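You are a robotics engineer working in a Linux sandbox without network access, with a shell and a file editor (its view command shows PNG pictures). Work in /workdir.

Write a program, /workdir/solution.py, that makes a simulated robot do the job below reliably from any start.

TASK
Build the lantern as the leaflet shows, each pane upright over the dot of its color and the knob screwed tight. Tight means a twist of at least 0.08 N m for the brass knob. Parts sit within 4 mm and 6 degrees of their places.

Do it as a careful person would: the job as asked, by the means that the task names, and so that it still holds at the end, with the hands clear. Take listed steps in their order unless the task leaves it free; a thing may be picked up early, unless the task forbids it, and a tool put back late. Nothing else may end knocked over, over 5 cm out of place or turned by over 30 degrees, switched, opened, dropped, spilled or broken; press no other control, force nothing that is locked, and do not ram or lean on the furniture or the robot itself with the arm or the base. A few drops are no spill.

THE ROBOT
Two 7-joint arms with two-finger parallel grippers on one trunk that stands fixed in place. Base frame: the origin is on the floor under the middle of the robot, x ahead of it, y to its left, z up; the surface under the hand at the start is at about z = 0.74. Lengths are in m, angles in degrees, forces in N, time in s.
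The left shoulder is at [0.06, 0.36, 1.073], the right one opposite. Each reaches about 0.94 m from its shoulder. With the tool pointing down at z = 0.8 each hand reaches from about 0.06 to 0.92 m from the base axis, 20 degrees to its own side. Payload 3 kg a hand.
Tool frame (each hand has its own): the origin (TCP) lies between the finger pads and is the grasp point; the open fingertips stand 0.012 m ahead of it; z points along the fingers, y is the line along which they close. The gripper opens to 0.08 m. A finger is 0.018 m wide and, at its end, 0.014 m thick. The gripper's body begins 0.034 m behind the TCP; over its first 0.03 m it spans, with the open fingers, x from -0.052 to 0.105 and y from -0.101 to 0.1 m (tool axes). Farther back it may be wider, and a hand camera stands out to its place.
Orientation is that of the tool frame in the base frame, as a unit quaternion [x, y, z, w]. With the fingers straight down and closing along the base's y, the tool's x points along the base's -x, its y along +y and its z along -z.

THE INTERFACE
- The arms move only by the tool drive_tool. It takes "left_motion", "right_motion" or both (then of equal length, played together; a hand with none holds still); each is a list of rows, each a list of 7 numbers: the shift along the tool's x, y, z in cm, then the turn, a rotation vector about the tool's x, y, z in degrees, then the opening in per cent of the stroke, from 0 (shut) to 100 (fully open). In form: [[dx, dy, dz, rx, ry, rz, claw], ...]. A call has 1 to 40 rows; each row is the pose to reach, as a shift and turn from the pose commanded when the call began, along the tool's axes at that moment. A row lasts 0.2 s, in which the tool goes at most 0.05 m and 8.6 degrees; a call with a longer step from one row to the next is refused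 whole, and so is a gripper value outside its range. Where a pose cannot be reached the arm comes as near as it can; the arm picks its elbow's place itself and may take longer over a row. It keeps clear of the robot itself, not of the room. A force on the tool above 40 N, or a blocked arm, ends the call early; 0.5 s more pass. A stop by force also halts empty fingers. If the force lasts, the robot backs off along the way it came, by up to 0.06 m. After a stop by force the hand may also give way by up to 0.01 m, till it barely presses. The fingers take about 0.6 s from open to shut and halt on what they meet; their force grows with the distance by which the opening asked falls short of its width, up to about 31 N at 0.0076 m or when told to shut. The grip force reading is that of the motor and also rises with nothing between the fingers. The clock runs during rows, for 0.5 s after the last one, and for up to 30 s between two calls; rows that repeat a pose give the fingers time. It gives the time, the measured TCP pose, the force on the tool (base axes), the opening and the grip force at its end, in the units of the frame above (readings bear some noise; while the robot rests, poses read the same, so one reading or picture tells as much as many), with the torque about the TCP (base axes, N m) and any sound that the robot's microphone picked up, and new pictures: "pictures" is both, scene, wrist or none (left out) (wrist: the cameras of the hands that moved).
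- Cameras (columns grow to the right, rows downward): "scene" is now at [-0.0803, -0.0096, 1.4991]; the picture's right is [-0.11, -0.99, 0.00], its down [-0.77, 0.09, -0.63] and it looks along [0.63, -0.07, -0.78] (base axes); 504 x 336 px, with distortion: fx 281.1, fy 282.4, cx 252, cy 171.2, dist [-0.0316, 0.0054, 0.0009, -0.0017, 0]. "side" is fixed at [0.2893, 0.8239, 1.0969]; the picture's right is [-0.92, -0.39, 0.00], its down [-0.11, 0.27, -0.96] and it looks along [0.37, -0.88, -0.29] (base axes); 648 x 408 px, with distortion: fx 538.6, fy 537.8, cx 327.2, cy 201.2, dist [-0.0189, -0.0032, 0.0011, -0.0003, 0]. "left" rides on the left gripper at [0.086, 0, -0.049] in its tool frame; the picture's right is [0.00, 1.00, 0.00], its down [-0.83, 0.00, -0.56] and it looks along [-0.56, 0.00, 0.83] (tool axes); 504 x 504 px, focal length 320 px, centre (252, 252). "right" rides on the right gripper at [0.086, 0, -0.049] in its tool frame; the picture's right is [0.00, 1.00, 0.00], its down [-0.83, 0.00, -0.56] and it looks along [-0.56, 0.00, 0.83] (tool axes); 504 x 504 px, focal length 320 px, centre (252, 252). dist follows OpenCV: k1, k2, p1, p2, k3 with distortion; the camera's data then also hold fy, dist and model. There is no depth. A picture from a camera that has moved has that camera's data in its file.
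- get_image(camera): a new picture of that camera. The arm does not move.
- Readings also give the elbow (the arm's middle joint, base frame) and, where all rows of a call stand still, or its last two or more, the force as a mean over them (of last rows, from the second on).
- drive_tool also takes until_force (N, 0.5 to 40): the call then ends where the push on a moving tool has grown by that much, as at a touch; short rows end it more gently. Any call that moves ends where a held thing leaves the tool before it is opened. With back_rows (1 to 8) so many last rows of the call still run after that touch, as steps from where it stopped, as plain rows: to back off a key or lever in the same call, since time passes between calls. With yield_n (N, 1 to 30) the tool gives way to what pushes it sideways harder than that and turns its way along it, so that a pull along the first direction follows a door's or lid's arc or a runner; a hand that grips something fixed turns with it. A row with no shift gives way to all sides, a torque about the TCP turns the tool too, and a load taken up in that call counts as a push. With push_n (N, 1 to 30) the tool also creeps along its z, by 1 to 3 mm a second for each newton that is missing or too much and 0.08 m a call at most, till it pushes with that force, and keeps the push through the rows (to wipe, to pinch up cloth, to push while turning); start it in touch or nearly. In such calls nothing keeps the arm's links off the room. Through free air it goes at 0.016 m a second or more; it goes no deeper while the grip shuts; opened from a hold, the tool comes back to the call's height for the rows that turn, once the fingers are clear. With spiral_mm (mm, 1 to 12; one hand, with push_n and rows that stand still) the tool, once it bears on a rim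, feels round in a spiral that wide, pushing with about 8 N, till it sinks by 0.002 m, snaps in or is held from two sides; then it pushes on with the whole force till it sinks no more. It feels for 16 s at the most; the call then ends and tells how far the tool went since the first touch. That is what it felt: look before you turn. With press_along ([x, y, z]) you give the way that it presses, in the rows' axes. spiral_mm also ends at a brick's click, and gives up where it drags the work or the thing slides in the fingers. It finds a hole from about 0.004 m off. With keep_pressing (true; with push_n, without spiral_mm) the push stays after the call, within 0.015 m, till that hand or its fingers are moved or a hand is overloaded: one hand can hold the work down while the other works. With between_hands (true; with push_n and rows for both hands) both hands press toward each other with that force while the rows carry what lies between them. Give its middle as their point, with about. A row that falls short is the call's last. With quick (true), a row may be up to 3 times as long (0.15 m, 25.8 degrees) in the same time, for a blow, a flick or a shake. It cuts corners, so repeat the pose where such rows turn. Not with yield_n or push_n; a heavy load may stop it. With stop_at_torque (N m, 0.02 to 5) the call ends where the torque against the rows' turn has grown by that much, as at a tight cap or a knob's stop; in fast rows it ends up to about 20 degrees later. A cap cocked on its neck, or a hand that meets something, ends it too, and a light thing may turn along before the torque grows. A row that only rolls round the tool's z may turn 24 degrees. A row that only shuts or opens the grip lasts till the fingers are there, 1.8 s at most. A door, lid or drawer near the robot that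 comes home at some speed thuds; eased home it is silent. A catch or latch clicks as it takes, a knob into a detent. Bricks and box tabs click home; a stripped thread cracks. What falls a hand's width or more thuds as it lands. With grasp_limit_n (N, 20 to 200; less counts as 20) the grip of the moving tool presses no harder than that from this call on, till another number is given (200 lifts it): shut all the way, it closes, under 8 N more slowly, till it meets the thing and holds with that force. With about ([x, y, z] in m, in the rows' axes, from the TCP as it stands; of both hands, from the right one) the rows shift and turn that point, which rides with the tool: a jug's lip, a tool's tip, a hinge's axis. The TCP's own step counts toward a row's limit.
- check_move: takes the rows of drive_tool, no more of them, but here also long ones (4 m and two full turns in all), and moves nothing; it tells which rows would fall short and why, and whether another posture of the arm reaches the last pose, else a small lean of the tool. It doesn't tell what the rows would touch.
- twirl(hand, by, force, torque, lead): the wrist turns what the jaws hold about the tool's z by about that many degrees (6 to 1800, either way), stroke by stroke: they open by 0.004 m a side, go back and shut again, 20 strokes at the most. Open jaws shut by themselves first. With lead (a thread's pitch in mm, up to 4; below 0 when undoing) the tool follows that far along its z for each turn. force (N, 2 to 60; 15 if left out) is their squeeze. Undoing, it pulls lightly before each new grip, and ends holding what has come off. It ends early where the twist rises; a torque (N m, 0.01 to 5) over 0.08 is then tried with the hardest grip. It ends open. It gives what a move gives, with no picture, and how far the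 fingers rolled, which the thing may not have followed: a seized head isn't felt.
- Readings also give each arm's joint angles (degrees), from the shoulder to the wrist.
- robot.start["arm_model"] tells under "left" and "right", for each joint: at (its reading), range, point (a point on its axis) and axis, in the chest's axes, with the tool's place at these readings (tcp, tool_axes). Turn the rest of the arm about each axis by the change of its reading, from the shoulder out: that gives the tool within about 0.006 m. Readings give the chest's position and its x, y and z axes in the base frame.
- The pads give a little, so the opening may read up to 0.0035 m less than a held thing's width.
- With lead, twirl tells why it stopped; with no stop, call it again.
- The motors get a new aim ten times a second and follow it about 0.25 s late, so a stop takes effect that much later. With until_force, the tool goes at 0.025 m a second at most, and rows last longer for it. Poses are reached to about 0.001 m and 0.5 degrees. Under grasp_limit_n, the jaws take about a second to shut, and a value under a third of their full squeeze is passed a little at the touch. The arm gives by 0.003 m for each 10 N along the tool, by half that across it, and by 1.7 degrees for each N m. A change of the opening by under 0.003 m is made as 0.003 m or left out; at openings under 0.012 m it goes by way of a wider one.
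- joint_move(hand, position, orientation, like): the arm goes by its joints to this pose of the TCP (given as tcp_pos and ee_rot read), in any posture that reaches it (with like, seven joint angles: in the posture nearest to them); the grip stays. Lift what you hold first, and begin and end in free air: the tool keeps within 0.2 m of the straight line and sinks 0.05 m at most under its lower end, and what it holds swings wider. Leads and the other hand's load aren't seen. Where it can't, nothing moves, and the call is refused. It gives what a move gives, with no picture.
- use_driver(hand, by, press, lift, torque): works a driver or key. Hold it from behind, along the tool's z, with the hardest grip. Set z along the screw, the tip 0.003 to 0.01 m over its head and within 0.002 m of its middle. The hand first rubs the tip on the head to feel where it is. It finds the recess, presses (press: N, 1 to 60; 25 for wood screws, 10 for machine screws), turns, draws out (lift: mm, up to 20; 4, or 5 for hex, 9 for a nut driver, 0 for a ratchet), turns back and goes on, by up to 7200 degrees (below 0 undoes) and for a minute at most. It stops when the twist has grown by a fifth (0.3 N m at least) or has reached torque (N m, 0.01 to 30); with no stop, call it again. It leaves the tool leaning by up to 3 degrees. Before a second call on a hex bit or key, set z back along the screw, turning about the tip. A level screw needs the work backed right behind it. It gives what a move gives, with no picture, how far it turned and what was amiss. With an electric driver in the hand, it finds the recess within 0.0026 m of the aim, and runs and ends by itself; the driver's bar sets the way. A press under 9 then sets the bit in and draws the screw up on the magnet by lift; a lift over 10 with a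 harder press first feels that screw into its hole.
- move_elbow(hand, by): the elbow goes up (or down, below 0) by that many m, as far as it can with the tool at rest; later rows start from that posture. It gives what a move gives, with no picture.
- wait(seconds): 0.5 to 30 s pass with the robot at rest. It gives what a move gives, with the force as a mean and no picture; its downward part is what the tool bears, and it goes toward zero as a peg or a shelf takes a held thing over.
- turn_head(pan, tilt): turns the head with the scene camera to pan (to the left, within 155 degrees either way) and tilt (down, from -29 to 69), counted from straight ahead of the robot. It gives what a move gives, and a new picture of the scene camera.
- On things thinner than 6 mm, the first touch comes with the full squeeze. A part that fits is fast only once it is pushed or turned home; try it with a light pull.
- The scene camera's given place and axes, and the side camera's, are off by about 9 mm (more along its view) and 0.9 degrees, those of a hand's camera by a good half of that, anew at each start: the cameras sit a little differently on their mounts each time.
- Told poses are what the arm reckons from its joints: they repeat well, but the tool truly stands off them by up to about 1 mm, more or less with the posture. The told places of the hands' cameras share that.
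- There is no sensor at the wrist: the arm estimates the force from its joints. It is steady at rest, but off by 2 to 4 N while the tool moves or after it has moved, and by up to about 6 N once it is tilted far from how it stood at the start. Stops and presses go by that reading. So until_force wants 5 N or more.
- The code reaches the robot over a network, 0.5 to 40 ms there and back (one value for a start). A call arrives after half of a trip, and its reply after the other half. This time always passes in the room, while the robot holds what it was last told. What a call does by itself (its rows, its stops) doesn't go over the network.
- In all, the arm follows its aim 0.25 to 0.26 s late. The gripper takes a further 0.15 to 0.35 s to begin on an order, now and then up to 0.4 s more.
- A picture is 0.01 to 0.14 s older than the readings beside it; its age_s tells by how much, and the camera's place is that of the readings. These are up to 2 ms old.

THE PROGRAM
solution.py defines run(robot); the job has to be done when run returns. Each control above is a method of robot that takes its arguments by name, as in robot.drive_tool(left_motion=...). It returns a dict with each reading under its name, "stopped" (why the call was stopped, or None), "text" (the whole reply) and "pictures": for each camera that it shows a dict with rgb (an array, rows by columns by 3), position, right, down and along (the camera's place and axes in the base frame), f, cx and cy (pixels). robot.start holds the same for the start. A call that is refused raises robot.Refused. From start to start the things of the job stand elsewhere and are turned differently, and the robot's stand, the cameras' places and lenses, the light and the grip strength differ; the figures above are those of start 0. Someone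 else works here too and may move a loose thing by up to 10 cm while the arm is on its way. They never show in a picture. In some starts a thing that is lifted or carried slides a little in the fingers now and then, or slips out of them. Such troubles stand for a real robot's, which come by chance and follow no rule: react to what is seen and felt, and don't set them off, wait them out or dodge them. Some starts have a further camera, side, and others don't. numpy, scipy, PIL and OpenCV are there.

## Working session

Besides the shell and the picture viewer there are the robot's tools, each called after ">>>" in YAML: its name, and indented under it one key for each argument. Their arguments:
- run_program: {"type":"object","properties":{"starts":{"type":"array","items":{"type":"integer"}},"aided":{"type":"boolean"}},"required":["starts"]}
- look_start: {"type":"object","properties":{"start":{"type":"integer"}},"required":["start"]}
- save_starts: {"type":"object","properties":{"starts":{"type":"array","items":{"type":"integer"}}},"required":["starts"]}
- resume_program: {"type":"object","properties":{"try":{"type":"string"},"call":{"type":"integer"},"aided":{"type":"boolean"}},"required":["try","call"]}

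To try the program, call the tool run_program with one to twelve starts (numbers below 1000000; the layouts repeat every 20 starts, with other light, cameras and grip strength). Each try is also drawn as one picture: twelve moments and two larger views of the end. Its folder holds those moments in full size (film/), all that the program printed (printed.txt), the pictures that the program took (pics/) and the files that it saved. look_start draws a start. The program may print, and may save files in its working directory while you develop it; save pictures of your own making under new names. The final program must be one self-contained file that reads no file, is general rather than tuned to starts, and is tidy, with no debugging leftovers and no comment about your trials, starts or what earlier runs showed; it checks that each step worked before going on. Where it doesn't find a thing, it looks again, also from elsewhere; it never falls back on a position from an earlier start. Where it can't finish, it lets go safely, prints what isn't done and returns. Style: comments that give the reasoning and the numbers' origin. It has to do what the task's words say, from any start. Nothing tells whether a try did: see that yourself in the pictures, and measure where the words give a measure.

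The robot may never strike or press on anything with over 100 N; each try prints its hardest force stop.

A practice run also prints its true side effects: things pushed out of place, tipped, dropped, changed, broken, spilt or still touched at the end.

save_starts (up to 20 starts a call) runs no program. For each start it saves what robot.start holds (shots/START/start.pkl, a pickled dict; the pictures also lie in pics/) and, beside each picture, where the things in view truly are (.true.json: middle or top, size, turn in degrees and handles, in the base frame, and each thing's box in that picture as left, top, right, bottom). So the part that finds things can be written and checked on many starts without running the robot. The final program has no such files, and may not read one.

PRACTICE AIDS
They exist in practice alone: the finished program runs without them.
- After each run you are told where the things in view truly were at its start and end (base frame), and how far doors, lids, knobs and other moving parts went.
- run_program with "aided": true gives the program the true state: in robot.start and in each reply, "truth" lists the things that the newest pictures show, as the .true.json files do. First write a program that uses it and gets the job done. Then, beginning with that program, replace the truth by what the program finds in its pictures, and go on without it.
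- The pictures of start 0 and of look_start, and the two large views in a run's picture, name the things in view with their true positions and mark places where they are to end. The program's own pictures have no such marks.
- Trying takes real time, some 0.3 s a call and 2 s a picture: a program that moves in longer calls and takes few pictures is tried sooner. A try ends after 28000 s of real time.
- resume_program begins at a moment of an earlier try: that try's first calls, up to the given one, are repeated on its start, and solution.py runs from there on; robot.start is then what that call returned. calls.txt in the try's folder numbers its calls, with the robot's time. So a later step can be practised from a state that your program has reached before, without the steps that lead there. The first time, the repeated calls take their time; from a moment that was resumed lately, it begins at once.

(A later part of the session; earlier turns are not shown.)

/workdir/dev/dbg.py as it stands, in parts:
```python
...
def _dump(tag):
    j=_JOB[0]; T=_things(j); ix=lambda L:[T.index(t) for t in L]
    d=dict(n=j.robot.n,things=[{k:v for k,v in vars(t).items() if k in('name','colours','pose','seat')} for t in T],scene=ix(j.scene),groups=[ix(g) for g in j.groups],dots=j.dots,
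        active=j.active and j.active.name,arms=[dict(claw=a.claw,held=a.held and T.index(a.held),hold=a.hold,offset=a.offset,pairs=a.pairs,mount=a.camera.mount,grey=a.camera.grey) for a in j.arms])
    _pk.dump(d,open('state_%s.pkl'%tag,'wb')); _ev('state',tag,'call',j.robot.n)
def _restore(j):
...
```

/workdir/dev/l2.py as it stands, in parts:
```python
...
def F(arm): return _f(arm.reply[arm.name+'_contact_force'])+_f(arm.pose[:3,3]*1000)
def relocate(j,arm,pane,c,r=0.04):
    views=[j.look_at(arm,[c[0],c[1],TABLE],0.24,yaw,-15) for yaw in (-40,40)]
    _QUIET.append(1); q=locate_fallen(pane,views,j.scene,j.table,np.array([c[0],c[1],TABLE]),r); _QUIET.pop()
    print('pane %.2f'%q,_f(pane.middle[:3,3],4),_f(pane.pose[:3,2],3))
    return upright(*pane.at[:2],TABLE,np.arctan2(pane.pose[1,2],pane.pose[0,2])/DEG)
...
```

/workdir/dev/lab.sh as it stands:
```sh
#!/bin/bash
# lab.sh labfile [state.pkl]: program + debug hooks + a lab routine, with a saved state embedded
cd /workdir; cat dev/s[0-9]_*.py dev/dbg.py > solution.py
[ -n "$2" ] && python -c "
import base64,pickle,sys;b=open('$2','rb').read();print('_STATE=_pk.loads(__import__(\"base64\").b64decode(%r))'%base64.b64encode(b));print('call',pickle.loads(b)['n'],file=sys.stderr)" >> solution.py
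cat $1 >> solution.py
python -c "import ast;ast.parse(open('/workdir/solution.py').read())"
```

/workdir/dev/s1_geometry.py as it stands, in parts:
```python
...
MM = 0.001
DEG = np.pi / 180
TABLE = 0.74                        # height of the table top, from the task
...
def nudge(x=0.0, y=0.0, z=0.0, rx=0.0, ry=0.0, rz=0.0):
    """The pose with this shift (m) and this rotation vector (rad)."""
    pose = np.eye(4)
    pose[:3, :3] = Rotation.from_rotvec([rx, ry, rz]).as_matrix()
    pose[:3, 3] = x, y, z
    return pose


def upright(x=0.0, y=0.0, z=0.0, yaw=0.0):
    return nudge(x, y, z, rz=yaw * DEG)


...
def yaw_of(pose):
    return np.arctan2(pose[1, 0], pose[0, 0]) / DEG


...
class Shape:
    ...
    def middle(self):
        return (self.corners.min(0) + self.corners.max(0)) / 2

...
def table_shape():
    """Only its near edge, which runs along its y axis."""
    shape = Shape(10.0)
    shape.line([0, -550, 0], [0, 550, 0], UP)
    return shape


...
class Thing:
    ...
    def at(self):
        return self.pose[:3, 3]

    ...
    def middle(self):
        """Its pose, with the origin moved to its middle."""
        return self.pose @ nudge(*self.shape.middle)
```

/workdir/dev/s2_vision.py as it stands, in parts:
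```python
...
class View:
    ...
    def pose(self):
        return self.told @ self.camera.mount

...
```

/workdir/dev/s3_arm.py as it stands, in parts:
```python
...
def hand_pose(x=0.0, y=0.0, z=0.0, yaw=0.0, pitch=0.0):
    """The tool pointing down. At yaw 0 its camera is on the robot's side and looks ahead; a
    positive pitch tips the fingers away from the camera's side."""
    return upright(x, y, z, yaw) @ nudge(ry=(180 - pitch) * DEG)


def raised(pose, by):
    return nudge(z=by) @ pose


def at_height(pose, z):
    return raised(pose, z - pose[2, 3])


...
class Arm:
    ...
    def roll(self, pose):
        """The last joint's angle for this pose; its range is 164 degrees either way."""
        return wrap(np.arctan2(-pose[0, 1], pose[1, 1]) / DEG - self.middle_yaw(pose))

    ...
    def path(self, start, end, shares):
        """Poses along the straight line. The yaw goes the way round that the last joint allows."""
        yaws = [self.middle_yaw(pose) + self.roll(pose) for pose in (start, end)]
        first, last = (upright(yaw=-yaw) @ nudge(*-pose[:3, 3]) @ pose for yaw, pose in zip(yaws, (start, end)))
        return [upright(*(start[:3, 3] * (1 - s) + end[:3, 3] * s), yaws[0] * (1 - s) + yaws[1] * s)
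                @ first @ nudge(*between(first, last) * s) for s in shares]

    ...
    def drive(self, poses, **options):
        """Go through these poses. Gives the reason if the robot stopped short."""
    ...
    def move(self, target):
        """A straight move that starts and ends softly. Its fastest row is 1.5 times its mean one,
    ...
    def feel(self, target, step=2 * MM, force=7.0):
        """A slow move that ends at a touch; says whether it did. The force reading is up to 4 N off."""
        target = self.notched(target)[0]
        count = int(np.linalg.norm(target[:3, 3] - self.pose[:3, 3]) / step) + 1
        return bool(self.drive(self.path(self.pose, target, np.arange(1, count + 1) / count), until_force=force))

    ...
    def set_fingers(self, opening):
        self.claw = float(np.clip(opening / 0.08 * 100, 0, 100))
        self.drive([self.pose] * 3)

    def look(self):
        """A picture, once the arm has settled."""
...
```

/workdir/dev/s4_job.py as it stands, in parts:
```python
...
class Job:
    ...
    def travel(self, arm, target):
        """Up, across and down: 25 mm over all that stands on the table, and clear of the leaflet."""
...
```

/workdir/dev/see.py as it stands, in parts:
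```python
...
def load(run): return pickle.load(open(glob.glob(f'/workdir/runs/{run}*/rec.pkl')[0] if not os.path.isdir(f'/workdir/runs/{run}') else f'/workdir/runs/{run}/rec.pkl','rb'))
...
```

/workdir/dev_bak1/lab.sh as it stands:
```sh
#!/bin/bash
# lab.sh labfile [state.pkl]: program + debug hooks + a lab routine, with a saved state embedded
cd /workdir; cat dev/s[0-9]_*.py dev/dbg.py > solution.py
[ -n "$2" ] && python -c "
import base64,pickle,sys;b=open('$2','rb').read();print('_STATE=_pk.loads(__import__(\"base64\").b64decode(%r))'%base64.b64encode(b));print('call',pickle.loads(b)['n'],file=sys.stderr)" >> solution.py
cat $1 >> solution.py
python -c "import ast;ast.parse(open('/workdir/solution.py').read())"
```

```bash
cd /workdir; cat dev/dbg.py; echo ------; cat dev/lablib.py; echo -----; cat dev/tools.py; echo ----; cat dev/see.py; echo ---; cat dev/ik.py
```

```text
# ---- development only: log and record
import pickle as _pk, traceback as _tb
_LOG=[]; _REC=[]; _JOB=[None]; _T=[0.0]; _EV=[]; _QUIET=[]; _TOOK=[0.0]
def _log(*a): _LOG.append('%6.1f #%d '%(_T[0],len(_REC)-1)+' '.join(str(x) for x in a))
def _ev(*a): _log('EVENT',*a); _EV.append('#%d '%(len(_REC)-1)+' '.join(str(x) for x in a))
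def _f(v,n=1): return '['+' '.join('%.*f'%(n,x) for x in v)+']'
def _six(b): return _f(b[:3]*1000)+_f(b[3:]/DEG,2)
def _wrap(owner,name,after,before=None):
    if not (name in owner if isinstance(owner,dict) else hasattr(owner,name)): return
    fn=owner[name] if isinstance(owner,dict) else getattr(owner,name)
    def w(*a,**k):
        pre=before(*a,**k) if before else None
        r=fn(*a,**k); after(r,pre,*a,**k); return r
    if isinstance(owner,dict): owner[name]=w
    else: setattr(owner,name,w)
def _snap():
    j=_JOB[0]
    if _REC and j: _REC[-1]['scene']=[(t.name,t.pose.copy()) for t in j.scene]; _REC[-1]['mount']=[a.camera.mount for a in j.arms if a.name==_REC[-1]['h']][0]
def _note(r,pre,arm,reply):
    _T[0]=reply['t']; arm.reply=reply
    snd=[l for l in reply['text'].split('\n') if 'sound' in l.lower() or 'heard' in l.lower()]
    if snd: _ev('SOUND',snd)
    if 'fingers rolled' in reply: _log(' twirl',reply['fingers rolled'],reply['strokes'],reply['stopped'],_f(arm.pose[:3,3]*1000))
    if reply['stopped'] and 'left the tool' in reply['stopped']: _ev('DROP',arm.held and arm.held.name,'%.1fs after grip at'%(_T[0]-_TOOK[0]),_f(arm.pose[:3,3],3),'w',arm.width)
_wrap(Arm,'note',_note)
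def _look(v,pre,arm):
    _REC.append(dict(h=arm.name,told=v.told,tool=arm.pose,f=v.f,jpg=cv2.imencode('.png',v.rgb[...,::-1].astype(np.uint8))[1],width=arm.width,grey=arm.camera.grey,mount=arm.camera.mount,
        before=[(t.name,t.pose.copy()) for t in _JOB[0].scene],held=arm.held and arm.held.name,t=_T[0]))
    _REC[-1]['open']=True
def _predrive(arm,*a,**k):
    if _REC and _REC[-1].pop('open',False): _snap()
_wrap(Arm,'look',_look,_predrive)
def _drive(r,pre,arm,poses,**k):
    e=between(poses[-1],arm.pose)
    if r or np.abs(e[:3]).max()>.0035 or k: _log(' ',arm.name,'feel' if k else 'MOVE',(r or '').split('; the comm')[0].replace('the force on the tool changed by as much as was asked','touch')[:150],'err',_six(e),'F',arm.reply[arm.name+'_contact_force'],'w',arm.width,
        ('%s z %.1f'%(arm.held.name,(arm.held.at[2]-_JOB[0].base.at[2])*1000)) if arm.held else '')
    if r and not k and 'left the tool' not in r: _ev('STOP',r[:120])
_wrap(Arm,'drive',_drive,_predrive)
_wrap(Arm,'aim_here',lambda r,p,arm:np.abs(between(p,arm.pose)/[1,1,1,5,5,5]).max()>.0008 and _ev('aim_here moved',_six(between(p,arm.pose))),lambda arm:(_predrive(arm),arm.pose)[1])
_wrap(Arm,'set_fingers',lambda r,p,arm,o:(_log('  fingers',o,arm.width,arm.reply[arm.name+'_gripper_force']),_TOOK.__setitem__(0,_T[0])) if o==0 else None)
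_wrap(globals(),'fit',lambda r,p,th,*a,**k:_log('    fit',th[0].name,len(th),'%.2f'%r,_six(between(p,th[0].pose))) if not _QUIET else None,lambda th,*a,**k:th[0].pose)
_wrap(globals(),'locate',lambda r,p,th,*a,**k:(_QUIET.pop(),_log('  locate',th[0].name,'%.2f'%r,_f(th[0].at,3),'%.0f'%yaw_of(th[0].pose))),lambda *a,**k:_QUIET.append(1))
_wrap(globals(),'calibrate',lambda r,p,b,v,s:(_QUIET.pop(),_log('calibrate %.1f'%(r*1000),[_f(a.offset*1000,2) for a in _JOB[0].arms],_six(between(np.eye(4),v[0].camera.mount)))),lambda *a,**k:_QUIET.append(1))
_wrap(Job,'track',lambda r,p,j,g,v:_log('   track',g[0].name,r,'colour %.2f'%colour_share(g,v,j.scene),_six(between(p,g[0].pose))),lambda j,g,v:g[0].pose)
_wrap(Job,'find_again',lambda r,p,j,arm,g:_ev('moved',g[0].name,'%.0f'%(np.linalg.norm(g[0].at-p)*1000)),lambda j,arm,g:g[0].at.copy())
_wrap(Job,'turn_post',lambda r,p,*a:_log('   turn_post',r))
_wrap(Job,'take',lambda r,p,j,arm,part,grip:_log(' took',r,_six(between(np.eye(4),grip@arm.hold)) if r else ''),lambda j,arm,part,grip:_log('TAKE',part.name,arm.name,'roll %.0f'%arm.roll(part.pose@grip),'pitch %.0f'%(np.arcsin(grip[2,0])/DEG),_f(part.at,3)))
def _hold(r,p,j,arm,v):
    d=between(np.eye(4),arm.hold@inverse(p)); _log('   hold %.2f'%r,_six(d),'w',arm.width)
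    if np.linalg.norm(d[:3])>.0022 or np.linalg.norm(d[3:])>2.5*DEG or r<.5: _ev('slide',arm.held.name,'%.2f'%r,_f(d[[0,2]]*1000),'%.1f'%(d[4]/DEG))
_wrap(Job,'check_hold',_hold,lambda j,arm,v:arm.hold)
_wrap(Job,'goal_of',lambda r,p,j,part,seat,view=None:_log('   part off goal',_six(between(r,part.pose))) if view else None)
_wrap(Job,'put',lambda r,p,j,arm,seat:_log(' PUT',p.name),lambda j,arm,seat:arm.held)
_wrap(Job,'lower',lambda r,p,j,arm,goal:(_ev if abs(r)>.002 else _log)('LOWER',p,'short %.1f'%(r*1000)),lambda j,arm,goal:arm.held.name)
_wrap(Job,'screw',lambda r,p,j,arm:_ev('screwed',r))
_wrap(Job,'__init__',lambda r,p,j,robot:_JOB.__setitem__(0,j))
class _Count:
    def __init__(s,r): s.r=r; s.n=_STATE['n'] if _STATE else 0
    def __getattr__(s,k):
        f=getattr(s.r,k)
        if k in ('start','Refused'): return f
        def g(*a,**kw):
            s.n+=1; return f(*a,**kw)
        return g
def _things(j): return [j.base,j.leaflet,j.cup,j.light,j.frame,j.roof,j.knob,*j.posts,*j.panes,j.post_group[0],j.pane_group[0]]
def _dump(tag):
    j=_JOB[0]; T=_things(j); ix=lambda L:[T.index(t) for t in L]
    d=dict(n=j.robot.n,things=[{k:v for k,v in vars(t).items() if k in('name','colours','pose','seat')} for t in T],scene=ix(j.scene),groups=[ix(g) for g in j.groups],dots=j.dots,
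        active=j.active and j.active.name,arms=[dict(claw=a.claw,held=a.held and T.index(a.held),hold=a.hold,offset=a.offset,pairs=a.pairs,mount=a.camera.mount,grey=a.camera.grey) for a in j.arms])
    _pk.dump(d,open('state_%s.pkl'%tag,'wb')); _ev('state',tag,'call',j.robot.n)
def _restore(j):
    d=_STATE; T=_things(j)
    for t,v in zip(T,d['things']): vars(t).update(v)
    j.scene=[T[i] for i in d['scene']]; j.dots=d['dots']
    while len(j.groups)<len(d['groups']): j.groups.append([])
    for g,v in zip(j.groups,d['groups']): g[:]=[T[i] for i in v]
    for a,v in zip(j.arms,d['arms']):
        a.claw,a.hold,a.offset,a.pairs,a.camera.mount,a.camera.grey=v['claw'],v['hold'],v['offset'],v['pairs'],v['mount'],v['grey']; a.held=None if v['held'] is None else T[v['held']]
        if a.name==d['active']: j.active=a
        a.note(j.robot.start)
_STATE=None
_LAB=None
_run=run
def run(robot):
    robot=_Count(robot)
    try: (_LAB or _run)(robot)
    except Exception: print(_tb.format_exc()[-700:])
    print('; '.join(_EV)[:1500])
    _snap(); open('log.txt','w').write('\n'.join(_LOG)+'\n'); _pk.dump(_REC,open('rec.pkl','wb'))
------

def flat(x,y,yaw): return upright(x,y,TABLE+1.5*MM,yaw)@nudge(ry=90*DEG)@nudge(rz=90*DEG)@nudge(z=-49*MM)   # its top points along yaw
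def find_flat(j,arm,pane,x,y,r=0.015):
    views=[j.look_at(arm,[x,y,TABLE],0.22,0,-25)]
    best=(0,)
    for yaw in range(0,360,30):
        pane.pose=flat(x,y,yaw)
        search([pane],views,j.scene,grid(x=(r,3*MM),y=(r,3*MM),rz=(15*DEG,3*DEG)),1.8,level_at(pane))
        _QUIET.append(1); q=fit([pane],views,j.scene,ON_TABLE,(4,3,2,1.5),level_at(pane)); _QUIET.pop()
        if q>best[0]: best=q,pane.pose
    pane.pose=best[1]; c=apply(pane.pose,[0,0,.049]); yaw=np.arctan2(pane.pose[1,2],pane.pose[0,2])/DEG
    print('pane %.2f'%best[0],_f(c,4),'%.1f'%yaw); return c,yaw
def F(arm): return _f(arm.reply[arm.name+'_contact_force'])+_f(arm.pose[:3,3]*1000)
def relocate(j,arm,pane,c,r=0.04):
    views=[j.look_at(arm,[c[0],c[1],TABLE],0.24,yaw,-15) for yaw in (-40,40)]
    _QUIET.append(1); q=locate_fallen(pane,views,j.scene,j.table,np.array([c[0],c[1],TABLE]),r); _QUIET.pop()
    print('pane %.2f'%q,_f(pane.middle[:3,3],4),_f(pane.pose[:3,2],3))
    return upright(*pane.at[:2],TABLE,np.arctan2(pane.pose[1,2],pane.pose[0,2])/DEG)
-----
"""offline helpers on top of the program's own modules"""
import pickle, glob, sys, os, time
for f in sorted(glob.glob('/workdir/dev/s[0-9]_*.py')): exec(compile(open(f).read(),f,'exec'))
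np.set_printoptions(suppress=True,precision=2,linewidth=170)
def overlay(view,things,scene=(),size=380,crop=True,pad=12,extra=None):
    im=view.rgb[...,::-1].astype(np.uint8); uv=view.project(view.edges_of(things,scene)[0])
    if extra is not None: uv=np.vstack([uv,extra])
    x0=y0=0; w=504
    if crop and len(uv):
        lo,hi=uv.min(0)-pad,uv.max(0)+pad; w=int(min(504,(hi-lo).max())); x0,y0=np.clip((lo+hi)/2-w/2,0,504-w).astype(int)
    s=size/w; o=cv2.resize(im[y0:y0+w,x0:x0+w],(size,size),interpolation=cv2.INTER_CUBIC)
    for u in (uv-[x0,y0]+.5)*s-.5:
        x,y=int(round(u[0])),int(round(u[1]))
        if 0<=x<size and 0<=y<size: o[y,x]=(0,255,0) if s<2.5 else o[y,x]; s>=2.5 and cv2.circle(o,(x,y),1,(0,255,0),-1)
    return o
def sheet(ims,cols=4,out='/tmp/a.png'):
    ims=ims+[ims[0]*0]*(-len(ims)%cols)
    cv2.imwrite(out,np.vstack([np.hstack(ims[i:i+cols]) for i in range(0,len(ims),cols)]))
def label(im,t):
    cv2.putText(im,str(t),(3,14),0,0.5,(0,255,255),1); return im
def true_things(truth):
    S={'lantern base':base_shape,'top frame':frame_shape,'copper roof':roof_shape,'brass cup':cup_shape,'battery tea light':light_shape,'brass knob':knob_shape,'grooved post':post_shape,
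       'post block':lambda:block_shape(100,30,20),'pane block':lambda:block_shape(55,80,18)}
    out=[];seen=set()
    for t in truth:
        k=(t['name'],tuple(t['centre']))
        if k in seen or t['name']=='leaflet': continue
        seen.add(k)
        sh=pane_shape() if t['name'].endswith(' pane') else S[t['name']]()
        out.append(Thing(t['name'],sh,(),upright(*t['centre'][:2],t['foot_top_z'][0],t['yaw'])))
    return out
----
# see.py RUN cols size idx[:names][:b][:n]...   overlays of recorded views (b: poses before the fit, n: no overlay)
exec(open('/workdir/dev/tools.py').read())
SH={'base':base_shape(),'top frame':frame_shape(),'roof':roof_shape(),'cup':cup_shape(),'tea light':light_shape(),'knob':knob_shape(),'post':post_shape(),'post block':block_shape(100,30,20),'pane block':block_shape(55,80,18),'leaflet':leaflet_shape()}
PS=pane_shape()
def load(run): return pickle.load(open(glob.glob(f'/workdir/runs/{run}*/rec.pkl')[0] if not os.path.isdir(f'/workdir/runs/{run}') else f'/workdir/runs/{run}/rec.pkl','rb'))
def view_of(r,key='scene'):
    c=Camera(); c.mount=r['mount']; c.grey=r['grey']; T=r['told']
    v=View(dict(right=T[:3,0],down=T[:3,1],along=T[:3,2],position=T[:3,3],f=r['f'],cx=252,cy=252,rgb=cv2.imdecode(r['jpg'],1)[...,::-1]),c,r['tool'],r['width'])
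    return v,[Thing(n,SH.get(n,PS),(),p) for n,p in r.get(key,r['before'])]
if __name__=='__main__':
    rec=load(sys.argv[1]); ims=[]
    for a in sys.argv[4:]:
        a=a.split(':'); v,sc=view_of(rec[int(a[0])],'before' if 'b' in a[2:] else 'scene')
        size=int(sys.argv[3])
        if len(a)>1 and a[1][:1].isdigit():
            x0,y0,w=map(int,a[1].split(',')); k=size/w
            o=cv2.resize(v.rgb[y0:y0+w,x0:x0+w,::-1].astype(np.uint8),(size,size),interpolation=cv2.INTER_CUBIC)
            if 'n' not in a[2:]:
                for u in (v.project(v.edges_of(sc,sc)[0])-[x0,y0]+.5)*k-.5: cv2.circle(o,(int(round(u[0])),int(round(u[1]))),1,(0,255,0),-1)
        else:
            th=[t for t in sc if len(a)<2 or not a[1] or any(n in t.name for n in a[1].split('+'))]
            o=overlay(v,th,sc,size,len(a)>1 and bool(a[1])) if 'n' not in a[2:] else cv2.resize(v.rgb[...,::-1].astype(np.uint8),(size,size))
        ims.append(label(o,a[0]))
    sheet(ims,int(sys.argv[2]))
def crop(run,i,x0,y0,w,key='scene',size=500,gain=1.3,h=None):
    v,sc=view_of(load(run)[i],key or 'scene'); k=size/w
    o=cv2.resize(np.clip(v.rgb[y0:y0+w,x0:x0+w,::-1]*gain,0,255).astype(np.uint8),(size,size),interpolation=cv2.INTER_CUBIC)
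    if key:
        for u in (v.project(v.edges_of(sc,sc)[0])-[x0,y0]+.5)*k-.5: cv2.circle(o,(int(round(u[0])),int(round(u[1]))),1,(0,0,255),-1)
    return label(o,run[-7:]+' %d %s'%(i,key))
def at(run,i,name,p,w,key=None,size=450,gain=1.5,k=0):
    v,sc=view_of(load(run)[i]); th=[t for t in sc if name in t.name][k]
    u=v.project(apply(th.pose,np.array(p)*MM)); x0,y0=np.clip(u-w/2,0,504-w).astype(int)
    return crop(run,i,x0,y0,w,key,size,gain)
def held(run,i,p,w,key=None,size=500,gain=1.5):
    r=load(run)[i]; v,sc=view_of(r); th=min([t for t in sc if t.name==r['held']],key=lambda t:np.linalg.norm(apply(t.pose,t.shape.corners).mean(0)-v.fingers.at))
    s=np.sign(apply(inverse(th.pose),v.pose[:3,3])[0]); p=np.array(p)*[s,1,1]
    u=v.project(apply(th.pose,p*MM)); x0,y0=np.clip(u-w/2,0,504-w).astype(int)
    return crop(run,i,x0,y0,w,key,size,gain)
---
exec(open('/workdir/dev/tools.py').read())
S=pickle.load(open('/workdir/shots/0/start.pkl','rb'))
def fk(q,side='right',pts=False):
    m=S['arm_model'][side]; T=upright(0,0,1.0733); P=[]
    for a,p,ax,qq in zip(m['at'],m['point'],m['axis'],q):
        P.append(apply(T,p)); T=T@nudge(*p)@nudge(0,0,0,*unit(np.array(ax))*(qq-a)*DEG)@nudge(*-np.array(p))
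    E=nudge(*m['tcp']); E[:3,:3]=Rotation.from_matrix(np.array(m['tool_axes']).T).as_matrix()
    return (T@E,P) if pts else T@E
def ik(T,q0,side='right',w=1e-5):
    R=np.array(S['arm_model'][side]['range']); 
    f=lambda q:np.r_[between(fk(q,side),T)*[1,1,1,.3,.3,.3],w*(q-R.mean(1))/(R[:,1]-R[:,0])*100]
    r=least_squares(f,np.clip(q0,R[:,0]+1,R[:,1]-1),bounds=(R[:,0],R[:,1]),max_nfev=40); return r.x,np.linalg.norm(r.fun[:6]),np.minimum(r.x-R[:,0],R[:,1]-r.x).min()
if __name__=='__main__':
  for y in (-0.6,-0.36,-0.15,0.05,0.2):
    for phi in (-30,0,30):
      for s in (1,-1):
        q=np.array(S['arm_model']['right']['at'])
        T0=hand_pose(0.385,y,0.80,phi+90*s)
        for t in (0,15,30,45,60,75,90):
            T=nudge(*T0[:3,3])@nudge(0,0,0,*(upright(yaw=phi)[:3,1]*-t*DEG))@nudge(*-T0[:3,3])@T0
            if t==90: T[2,3]=0.7415
            q,e,m=ik(T,q,w=1e-3); q,e,m=ik(T,q,w=1e-6)
        print(y,phi,s,'err %.3f margin %.0f'%(e,m),q.round(0),fk(q,pts=True)[1][3].round(2))
```

```bash
cd /workdir; ls runs | tail -40; ls runs/027_start14 runs/027_start14/film; cat dev/l1.py; cat dev/l2.py | tail -14; for s in 13 14 15 17 18 19; do echo == $s; tail -8 runs/027_start$s/log.txt | cut -c1-220; done
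```

```text
018_start6
018_start7
018_start8
019_start8
020_start6
021_start6
022_start6
023_start6
024_start6
025_start2
025_start6
026_start1
026_start2
026_start3
026_start4
026_start5
026_start6
026_start7
026_start8
027_start10
027_start11
027_start12
027_start13
027_start14
027_start15
027_start16
027_start17
027_start18
027_start19
027_start20
027_start9
028_start9
029_start13
030_start13
031_start13
032_start13
033_start13
034_start13
035_start13
036_start13
runs/027_start14:
calls.txt
film
film.png
log.txt
pics
printed.txt
rec.pkl
solution.py

runs/027_start14/film:
00_0s.png
01_20s.png
02_30s.png
03_53s.png
04_71s.png
05_96s.png
06_107s.png
07_127s.png
08_153s.png
09_185s.png
10_206s.png
11_234s.png

def _LAB(robot):
    j=Job(robot); j.survey(); arm=j.right
    pane=min(j.panes,key=lambda p:p.at[0])
    grip=min((g for g in pane.grips if abs(g[2,0])<.01),key=lambda g:abs(arm.roll(pane.pose@g)))
    print(j.take(arm,pane,grip))
    T=hand_pose(0.46,-0.20,0.74+0.11,90)
    j.travel(arm,raised(T,0.02)); arm.move(T@nudge(rx=-12*DEG)); arm.held=None; j.scene.remove(pane); arm.set_fingers(0.07); arm.move(raised(T,0.12))
    for x,y in ((0.3,-0.2),(0.3,-0.55),(0.25,0)): j.look_from(arm,x,y,1.1)
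    robot.turn_head(pan=-30,tilt=60); arm.note(robot.wait(seconds=.5))
    _dump('a')
    return upright(*pane.at[:2],TABLE,np.arctan2(pane.pose[1,2],pane.pose[0,2])/DEG)
def _LAB(robot):
    j=Job(robot); _restore(j); arm=j.right; arm.set_fingers(.08); j.travel(arm,hand_pose(.45,-.2,.95))
    for xe,t in ((.26,32),(.31,45),(.36,45),(.41,45)):
        for phi in (-45,-22,0,22,45):
            out=''
            for y in np.arange(-.6,.41,.1):
              c=''
              for s in (1,-1):
                H=upright(xe-.021,y,TABLE+.0015,phi)@nudge(ry=-t*DEG)@nudge(0.037,0,0.002)@hand_pose(yaw=90*s)
                B=H@nudge(z=-.03)
                c+='+-'[s<0] if abs(arm.roll(H))<170 and arm.can_pass(at_height(B,.9),B,H,raised(H,.05),at_height(H,.9)) else ' '
              out+='|'+c
            print(xe,t,'%3d'%phi,out)
== 13
 532.6 #78    track top frame True colour 1.00 [-0.1 0.5 -0.2][0.00 0.00 -0.13]
 534.8 #79     fit top frame 1 0.81 [0.1 0.0 -0.2][0.00 0.00 0.03]
 534.8 #79    track top frame True colour 0.99 [0.1 0.0 -0.0][0.00 0.00 0.03]
 537.3 #79   left feel  err [0.3 -0.2 -0.6][0.05 0.11 0.03] F [-1.9, 0.9, -2.7] w 0.0469 
 538.8 #79   fingers 0 0.0309 21.7
 538.8 #79  took True [0.8 0.3 -0.4][0.20 -0.16 -0.18]
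 543.7 #79 EVENT DROP top frame 4.9s after grip at [0.631 -0.010 0.923] w 0.0
 543.7 #79   left MOVE stopped in row 13 (left hand): the held thing left the tool err [14.3 -6.7 1.0][0.27 -0.03 -2.05] F [-2.2, 1.4, -1.0] w 0.0 top frame z 165.1
== 14
 223.8 #35     fit post 1 0.88 [-0.0 -0.0 0.0][0.00 -0.05 -0.30]
 223.8 #35    turn_post 0
 227.0 #35   left feel  err [-0.3 0.1 -0.4][0.00 -0.00 0.00] F [0.8, -1.8, 0.4] w 0.0339 
 228.5 #35   fingers 0 0.0179 45.0
 228.5 #35  took True [0.3 0.1 -0.4][0.09 -0.09 0.17]
 233.7 #35 EVENT SOUND ['heard: thud']
 233.7 #35 EVENT DROP post 5.2s after grip at [0.570 0.076 1.009] w 0.0
 233.7 #35   left MOVE stopped in row 14 (left hand): the held thing left the tool err [-57.8 130.7 -0.2][0.24 0.31 38.35] F [-0.7, 0.0, -0.2] w 0.0 post z 154.9
== 15
 409.9 #59     fit pane block 4 0.95 [-0.0 0.3 0.2][0.00 0.00 -0.06]
 409.9 #59    track pane block True colour 0.70 [-0.0 0.3 -0.2][0.00 0.00 -0.06]
 409.9 #59     fit blue pane 1 0.96 [-0.1 -0.0 -0.0][0.01 0.21 0.09]
 412.9 #59   right feel  err [0.1 0.0 0.1][-0.00 0.00 0.00] F [-0.1, 0.1, 0.3] w 0.0179 
 414.4 #59   fingers 0 0.0029 36.9
 414.4 #59  took True [-0.0 0.6 0.3][0.24 0.13 -0.01]
 415.8 #59 EVENT DROP blue pane 1.4s after grip at [0.557 -0.355 0.932] w 0.0
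 415.8 #59   right MOVE stopped in row 5 (right hand): the held thing left the tool err [-0.0 -0.2 56.6][0.08 0.08 0.00] F [1.2, -0.8, 1.4] w 0.0 blue pane z 100.0
== 17
 583.7 #93    track roof True colour 0.87 [-0.3 -0.7 0.0][0.00 0.00 -0.22]
 585.9 #94     fit roof 1 0.84 [0.0 -0.1 -0.2][0.00 0.00 0.00]
 585.9 #94    track roof True colour 0.80 [0.0 -0.1 -0.2][0.00 0.00 0.00]
 589.0 #94   right feel  err [-0.5 0.1 0.7][0.16 -0.03 0.00] F [-0.7, 1.1, 2.0] w 0.0461 
 590.8 #94   fingers 0 0.0298 22.3
 590.8 #94  took True [-0.1 -0.4 0.4][0.03 0.25 0.14]
 592.2 #94 EVENT DROP roof 1.4s after grip at [0.687 -0.354 0.904] w 0.0
 592.2 #94   right MOVE stopped in row 5 (right hand): the held thing left the tool err [0.4 0.3 52.8][-0.25 -0.03 -0.16] F [-2.2, 2.1, 0.8] w 0.0 roof z 113.2
== 18
 281.4 #41    track post block True colour 0.90 [-0.4 -0.1 -0.1][0.00 0.00 0.06]
 281.4 #41     fit post 1 0.93 [-0.1 -0.0 -0.0][0.02 0.09 -0.30]
 281.4 #41    turn_post 0
 284.6 #41   left feel  err [-0.0 0.2 -0.6][0.00 -0.00 0.00] F [0.2, -0.5, 0.8] w 0.0336 
 286.1 #41   fingers 0 0.0179 44.0
 286.1 #41  took True [-0.6 -0.2 -1.0][-0.12 0.29 0.42]
 287.5 #41 EVENT DROP post 1.4s after grip at [0.730 0.208 0.984] w 0.0
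 287.5 #41   left MOVE stopped in row 6 (left hand): the held thing left the tool err [0.1 -0.6 27.5][-0.16 0.02 0.00] F [0.4, -0.2, -0.4] w 0.0 post z 128.6
== 19
  94.7 #13     fit cup 1 0.92 [-0.4 0.3 0.1][0.00 0.00 0.00]
  94.7 #13    track cup True colour 0.57 [-0.4 0.3 0.2][0.00 0.00 0.00]
  97.2 #13   left feel  err [0.2 0.3 -0.4][-0.10 0.06 0.09] F [-1.2, 0.4, 0.1] w 0.0621 
  98.8 #13   fingers 0 0.0462 32.2
  98.8 #13  took True [-0.9 -0.3 -0.5][-0.16 -0.04 -0.16]
 100.8 #13 EVENT SOUND ['heard: thud']
 100.8 #13 EVENT DROP cup 2.0s after grip at [0.461 0.290 0.916] w 0.0
 100.8 #13   left MOVE stopped in row 7 (left hand): the held thing left the tool err [0.9 -0.3 0.5][-0.06 -0.10 -0.10] F [0.0, 1.9, -0.6] w 0.0 cup z 154.6
```

View /workdir/start0/pics/000_scene.png

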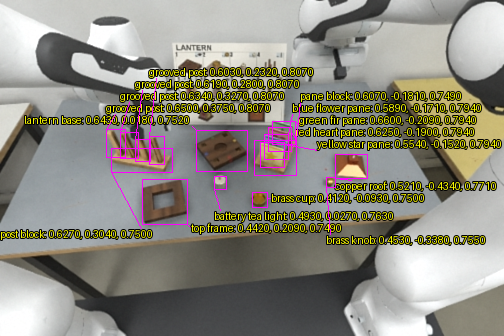

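```bash
cd /workdir; python - <<'E'
import cv2,glob,numpy as np
ims=[]
for r in ['027_start13','027_start14','027_start15','027_start17','027_start18','018_start3']:
    f=sorted(glob.glob(f'runs/{r}/film/*.png'))[-1]; im=cv2.imread(f); print(r,im.shape)
    ims.append(cv2.resize(im,(640,int(640*im.shape[0]/im.shape[1]))))
cv2.imwrite('/tmp/a.png',np.vstack([np.hstack(ims[:2]),np.hstack(ims[2:4]),np.hstack(ims[4:])]))
E
```

```text
027_start13 (400, 640, 3)
027_start14 (400, 640, 3)
027_start15 (400, 640, 3)
027_start17 (400, 640, 3)
027_start18 (400, 640, 3)
018_start3 (400, 640, 3)
```

View /tmp/a.png

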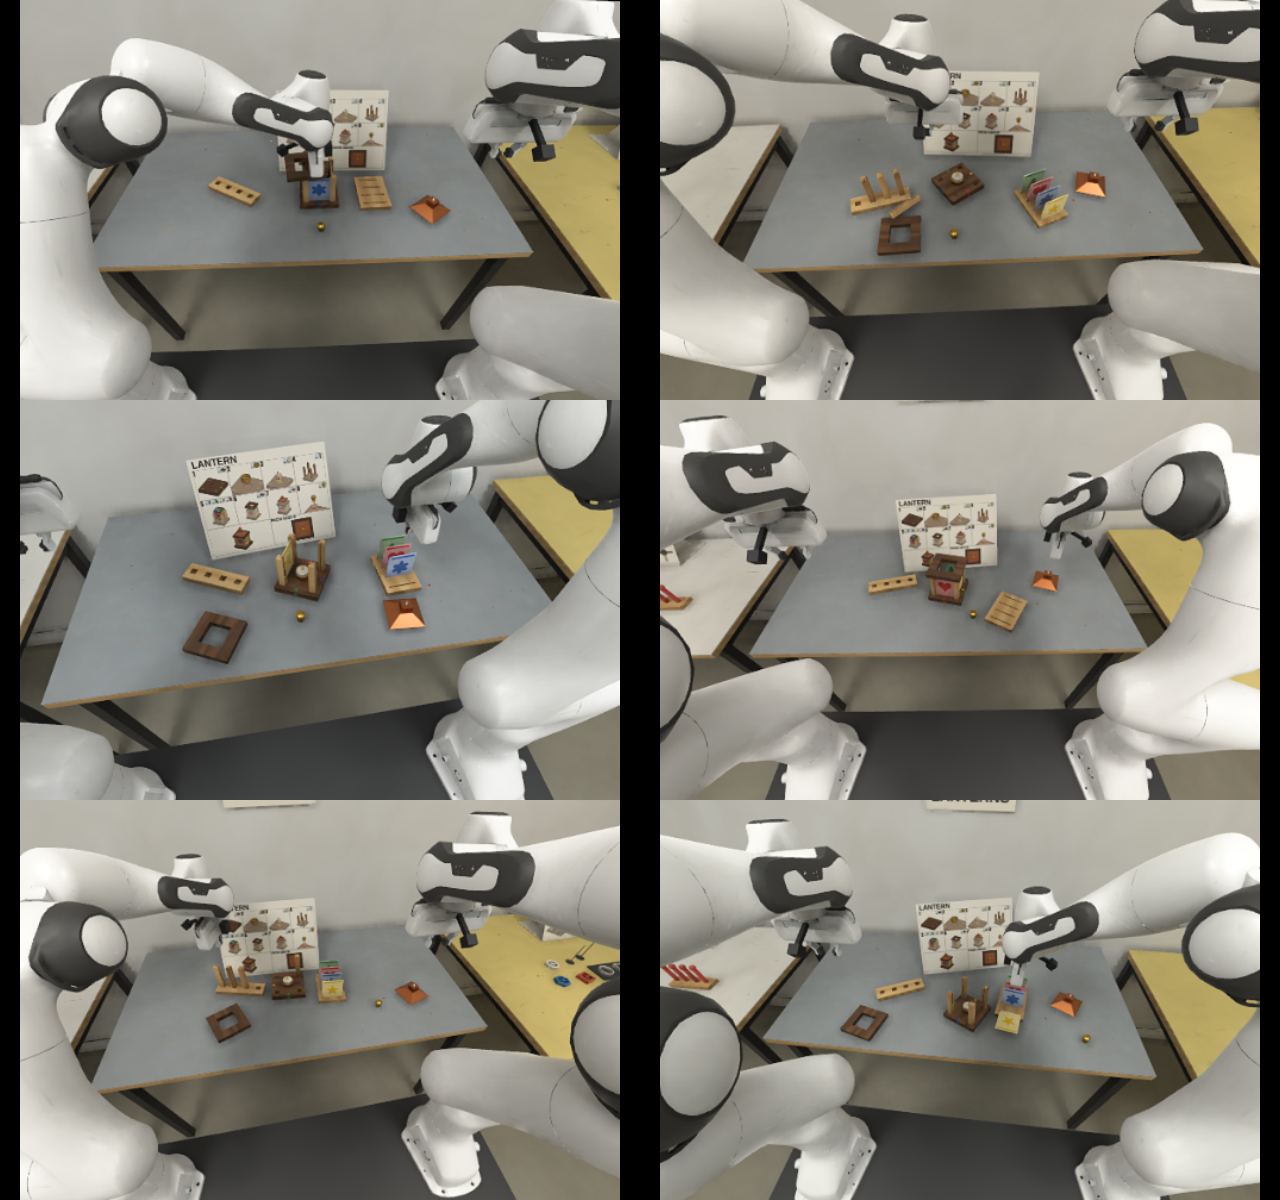

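```bash
cd /workdir; python - <<'E'
import pickle,numpy as np
d=pickle.load(open('runs/033_start13/state_b.pkl','rb'))
for t in d['things']: print(t['name'],t['pose'][:3,3].round(3),round(np.degrees(np.arctan2(t['pose'][1,0],t['pose'][0,0]))))
E
tail -22 runs/033_start13/solution.py; cat runs/033_start13/printed.txt | head -30
```

```text
base [ 0.686 -0.024  0.74 ] 1
leaflet [ 0.823 -0.081  0.74 ] -2
cup [0.699 0.109 0.74 ] 0
tea light [ 0.466 -0.454  0.74 ] 0
top frame [0.517 0.314 0.74 ] -48
roof [ 0.596 -0.411  0.74 ] -55
knob [ 0.526 -0.027  0.74 ] 0
post [0.674 0.222 0.745] 60
post [0.699 0.265 0.745] 60
post [0.724 0.308 0.745] 60
post [0.749 0.352 0.745] 60
yellow pane [ 0.466 -0.251  0.742] 116
blue pane [ 0.664 -0.22   0.745] -89
red pane [ 0.704 -0.218  0.745] -89
green pane [ 0.744 -0.217  0.745] -89
post block [0.712 0.287 0.74 ] 60
pane block [ 0.684 -0.219  0.74 ] -89
    _QUIET.append(1); q=locate_fallen(pane,views,j.scene,j.table,np.array([c[0],c[1],TABLE]),r); _QUIET.pop()
    print('pane %.2f'%q,_f(pane.middle[:3,3],4),_f(pane.pose[:3,2],3))
    return upright(*pane.at[:2],TABLE,np.arctan2(pane.pose[1,2],pane.pose[0,2])/DEG)
def _LAB(robot):
    j=Job(robot); _restore(j); arm=j.right; j.table=Thing('table',table_shape(),pose=upright(.409,0,TABLE))
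    pane=[p for p in j.panes if p not in j.scene][0]
    L=relocate(j,arm,pane,(0.464,-0.233))
    arm.set_fingers(0.046)
    T=L@hand_pose(0.041,0,0.015)
    j.travel(arm,raised(T,0.012)); arm.feel(raised(T,-0.005),1*MM,7)
    S=arm.pose
    print(arm.drive([nudge(0.004*k)@S@nudge(rz=-2*k*DEG) for k in range(1,13)],push_n=7),F(arm))
    arm.move(raised(arm.pose,.05)); arm.set_fingers(.08)
    L=relocate(j,arm,pane,(0.51,-0.233)); _dump('b')
    T=L@hand_pose(-0.013,0,0.012)
    j.travel(arm,raised(T,0.01)); arm.look(); arm.feel(raised(T,-0.005),1*MM,7); print('touch',F(arm))
    arm.aim_here(); arm.move(raised(arm.pose,1*MM)); print('up',F(arm)); arm.look()
    print(arm.feel(arm.pose@nudge(-0.009),1*MM,9),F(arm)); arm.look()
    arm.set_fingers(0.06); print('w',arm.width,arm.reply['right_gripper_force']); arm.look()
    print(arm.move(raised(arm.pose,.06)),arm.width); arm.look()
    print(arm.move(raised(arm.pose,.12)@nudge(ry=-45*DEG)),arm.width); arm.look()
    robot.wait(seconds=20); arm.look(); print(arm.width)
pane 0.99 [0.4627 -0.2326 0.7414] [0.999 0.045 0.006]
None [-2.2 0.7 5.6][503.8 -232.7 755.4]
pane 1.00 [0.5104 -0.2291 0.7415] [0.896 0.443 -0.001]
touch [-0.1 -0.1 1.7][454.7 -256.9 752.8]
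up [0.4 -0.2 1.1][454.7 -256.7 753.9]
False [-0.6 -0.6 1.0][462.2 -252.8 753.7]
w 0.06 0.1
None 0.06
None 0.06
0.06
#3 state b call 119
```

```bash
cd /workdir; cat > /tmp/l.py <<'E'
def _LAB(robot):
    j=Job(robot); _restore(j); arm=j.right; j.table=Thing('table',table_shape(),pose=upright(.409,0,TABLE))
    pane=[p for p in j.panes if p not in j.scene][0]
    L=relocate(j,arm,pane,(0.51,-0.229)); M=L@nudge(0.049); y0=yaw_of(M)
    arm.set_fingers(0.046)
    rel=min((0,180),key=lambda r:abs(arm.roll(M@hand_pose(yaw=r))+77))
    T=M@hand_pose(0,0,0.015,rel); print(arm.roll(T))
    j.travel(arm,raised(T,0.012)); arm.feel(raised(T,-0.005),1*MM,7)
    S=arm.pose; goal=np.array([0.409+.049-.023,-0.11]); d=goal-S[:2,3]
    n=70
    for k0 in (0,20,40,60):
        print(arm.drive([nudge(*d*k/n)@nudge(*S[:3,3])@upright(yaw=(180-y0)*k/n)@nudge(*-S[:3,3])@at_height(S,arm.pose[2,3]) for k in range(k0+1,min(n,k0+20)+1)],push_n=7),F(arm))
    arm.look()
    arm.move(raised(arm.pose,.05)); arm.set_fingers(.08)
    L=relocate(j,arm,pane,goal); _dump('c')
E
cat dev/lablib.py /tmp/l.py > dev/l2.py; dev/lab.sh dev/l2.py runs/033_start13/state_b.pkl
```

```text
call 119
```

>>> resume_program:
  try: "033_start13"
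  call: 119

```text
start 13: the program ran to its end; ended at 243 s after 35 calls; force stops 0; side effects: none; picture: runs/037_start13/film.png
truly, at the start (base frame, m): lantern base middle [0.688, -0.024, 0.752], turned 1.0 degrees; brass cup middle [0.7, 0.108, 0.75], turned 12.0 degrees; battery tea light middle [0.468, -0.454, 0.763], turned 94.0 degrees; grooved post middle [0.751, 0.351, 0.807], turned -120.0 degrees; grooved post middle [0.726, 0.307, 0.807], turned 150.0 degrees; grooved post middle [0.701, 0.264, 0.807], turned -120.0 degrees; grooved post middle [0.676, 0.221, 0.807], turned 150.0 degrees; red heart pane middle [0.705, -0.218, 0.794], turned -88.0 degrees; yellow star pane middle [0.625, -0.22, 0.794], turned -88.0 degrees; green fir pane middle [0.745, -0.217, 0.794], turned -88.0 degrees; blue flower pane middle [0.665, -0.219, 0.794], turned -88.0 degrees; top frame middle [0.519, 0.313, 0.749], turned 131.0 degrees; copper roof middle [0.597, -0.411, 0.771], turned 125.0 degrees; brass knob middle [0.527, -0.027, 0.755], turned -152.0 degrees; post block middle [0.713, 0.286, 0.75], turned -120.0 degrees; pane block middle [0.685, -0.219, 0.749], turned -88.0 degrees
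truly, at the end (base frame, m): lantern base middle [0.688, -0.024, 0.752], turned 1.0 degrees; brass cup middle [0.7, 0.108, 0.75], turned 12.0 degrees; battery tea light middle [0.468, -0.454, 0.763], turned 94.0 degrees; grooved post middle [0.751, 0.351, 0.807], turned -120.0 degrees; grooved post middle [0.726, 0.307, 0.807], turned 150.0 degrees; grooved post middle [0.701, 0.264, 0.807], turned -120.0 degrees; grooved post middle [0.676, 0.221, 0.807], turned 150.0 degrees; red heart pane middle [0.705, -0.218, 0.794], turned -88.0 degrees; yellow star pane middle [0.434, -0.109, 0.741], turned 85.0 degrees; green fir pane middle [0.745, -0.217, 0.794], turned -88.0 degrees; blue flower pane middle [0.665, -0.219, 0.794], turned -88.0 degrees; top frame middle [0.519, 0.313, 0.749], turned 131.0 degrees; copper roof middle [0.597, -0.411, 0.771], turned 125.0 degrees; brass knob middle [0.527, -0.027, 0.755], turned -152.0 degrees; pane block middle [0.685, -0.219, 0.749], turned -88.0 degrees
pane 0.99 [0.5101 -0.2288 0.7420] [0.897 0.442 -0.006]
-34.99548898628177
None [0.8 -3.3 5.0][488.8 -194.7 755.0]
None [0.4 -0.9 7.3][467.6 -160.9 754.9]
None [0.6 -1.6 8.2][445.8 -127.3 755.0]
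None [2.2 -3.6 8.2][435.7 -110.3 754.8]
pane 1.00 [0.4325 -0.1090 0.7414] [-0.996 0.093 -0.001]
#4 state c call 154
```

```bash
cd /workdir; cat > /tmp/l.py <<'E'
def _LAB(robot):
    j=Job(robot); _restore(j); arm=j.right; j.table=Thing('table',table_shape(),pose=upright(.409,0,TABLE))
    pane=[p for p in j.panes if p not in j.scene][0]
    phi=np.arctan2(-pane.pose[1,2],-pane.pose[0,2])/DEG
    foot=upright(*pane.at[:2],TABLE+.0015,phi)
    for t in (25,32,45):
        H=foot@nudge(-.098)@nudge(ry=-t*DEG)@nudge(0.037,0,0.002)@hand_pose(yaw=90)
        G=foot@nudge(ry=-t*DEG)@hand_pose(0.0,0,.092,yaw=90)
        B=H@nudge(z=-.03)
        arm.set_fingers(.08); j.travel(arm,B); print(t,arm.feel(H,2*MM,7),F(arm)); arm.look()
        for s in (.33,.66,1):
            arm.feel(arm.path(H,G,[s])[0],3*MM,9); arm.look()
        arm.set_fingers(0); print('w',arm.width,F(arm)); v=arm.look()
        if arm.width>.002:
            arm.move(raised(arm.pose,.03)); arm.look(); arm.move(hand_pose(*arm.pose[:3,3]+[0,0,.04],yaw=90)); arm.look(); print(arm.width); break
        arm.set_fingers(.08); arm.move(raised(arm.pose,.05)); relocate(j,arm,pane,(.44,-.11))
        if pane.middle[0,3]>.437: break
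E
cat dev/lablib.py /tmp/l.py > dev/l2.py; dev/lab.sh dev/l2.py runs/037_start13/state_c.pkl
```

```text
call 154
```

>>> resume_program:
  try: "037_start13"
  call: 154

```text
start 13: the program ran to its end; ended at 285 s after 32 calls; force stops 0; side effects: none; picture: runs/038_start13/film.png
truly, at the start (base frame, m): lantern base middle [0.688, -0.024, 0.752], turned 1.0 degrees; brass cup middle [0.7, 0.108, 0.75], turned 12.0 degrees; battery tea light middle [0.468, -0.454, 0.763], turned 94.0 degrees; grooved post middle [0.751, 0.351, 0.807], turned -120.0 degrees; grooved post middle [0.726, 0.307, 0.807], turned 150.0 degrees; grooved post middle [0.701, 0.264, 0.807], turned -120.0 degrees; grooved post middle [0.676, 0.221, 0.807], turned 150.0 degrees; red heart pane middle [0.705, -0.218, 0.794], turned -88.0 degrees; yellow star pane middle [0.625, -0.22, 0.794], turned -88.0 degrees; green fir pane middle [0.745, -0.217, 0.794], turned -88.0 degrees; blue flower pane middle [0.665, -0.219, 0.794], turned -88.0 degrees; top frame middle [0.519, 0.313, 0.749], turned 131.0 degrees; copper roof middle [0.597, -0.411, 0.771], turned 125.0 degrees; brass knob middle [0.527, -0.027, 0.755], turned -152.0 degrees; post block middle [0.713, 0.286, 0.75], turned -120.0 degrees; pane block middle [0.685, -0.219, 0.749], turned -88.0 degrees
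truly, at the end (base frame, m): lantern base middle [0.688, -0.024, 0.752], turned 1.0 degrees; brass cup middle [0.7, 0.108, 0.75], turned 12.0 degrees; battery tea light middle [0.468, -0.454, 0.763], turned 94.0 degrees; grooved post middle [0.751, 0.351, 0.807], turned -120.0 degrees; grooved post middle [0.726, 0.307, 0.807], turned 150.0 degrees; grooved post middle [0.701, 0.264, 0.807], turned -120.0 degrees; grooved post middle [0.676, 0.221, 0.807], turned 150.0 degrees; red heart pane middle [0.705, -0.218, 0.794], turned -88.0 degrees; yellow star pane middle [0.44, -0.109, 0.741], turned 85.0 degrees; green fir pane middle [0.745, -0.217, 0.794], turned -88.0 degrees; blue flower pane middle [0.665, -0.219, 0.794], turned -88.0 degrees; top frame middle [0.519, 0.313, 0.749], turned 131.0 degrees; copper roof middle [0.597, -0.411, 0.771], turned 125.0 degrees; brass knob middle [0.527, -0.027, 0.755], turned -152.0 degrees; pane block middle [0.685, -0.219, 0.749], turned -88.0 degrees
25 False [-1.0 -0.7 3.0][416.1 -107.7 759.0]
w 0.0 [-0.2 -0.1 1.5][442.5 -109.3 824.9]
pane 0.99 [0.4394 -0.1094 0.7416] [-0.996 0.088 -0.000]
```

```bash
cd /workdir; python dev/see.py 038 5 320 0::n 1::n 2::n 3::n 4::n; cat > /tmp/m.py <<'E'
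import cv2,glob,sys,numpy as np
fs=sorted(glob.glob(f'/workdir/runs/{sys.argv[1]}*/film/*.png')); idx=[int(a) for a in sys.argv[3:]] or range(len(fs))
ims=[cv2.imread(fs[i]) for i in idx]; c=int(sys.argv[2]); print([fs[i].split('/')[-1] for i in idx])
ims+=[ims[0]*0]*(-len(ims)%c)
o=np.vstack([np.hstack(ims[i:i+c]) for i in range(0,len(ims),c)]); k=min(1,1500/o.shape[1]); cv2.imwrite('/tmp/b.png',cv2.resize(o,None,fx=k,fy=k,interpolation=cv2.INTER_AREA))
E
cp /tmp/m.py dev/film.py; cat runs/038_start13/log.txt | cut -c1-200
```

```text
 252.9 #-1   right feel  err [0.4 -0.1 -0.2][-0.08 -0.17 -0.04] F [-1.0, -0.7, 3.0] w 0.08 
 256.1 #0   right feel  err [-0.4 0.2 0.0][-0.26 0.17 -0.02] F [-0.4, 0.5, 0.4] w 0.08 
 259.2 #1   right feel  err [0.4 0.2 0.0][0.06 0.00 -0.08] F [0.5, 0.7, 1.3] w 0.08 
 262.5 #2   right feel  err [-0.4 0.2 -0.4][0.20 0.04 -0.04] F [-0.1, -0.2, 1.5] w 0.08 
 265.4 #3   fingers 0 0.0 17.2
```

View /tmp/a.png

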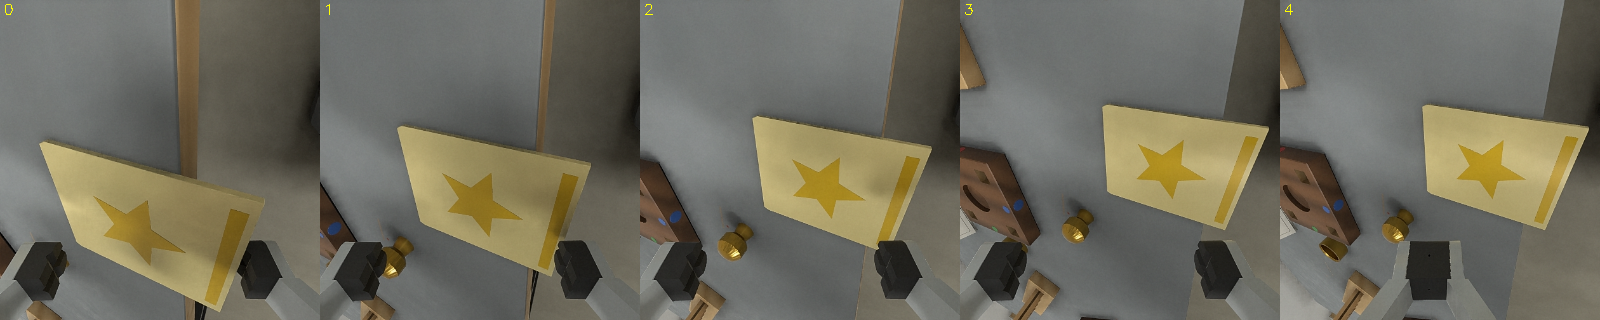

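```bash
cd /workdir; sed -i 's/for t in (25,32,45)/for t in (35,45)/; s/>.437/>.446/' /tmp/l.py; cat dev/lablib.py /tmp/l.py > dev/l2.py; dev/lab.sh dev/l2.py runs/037_start13/state_c.pkl
```

```text
call 154
```

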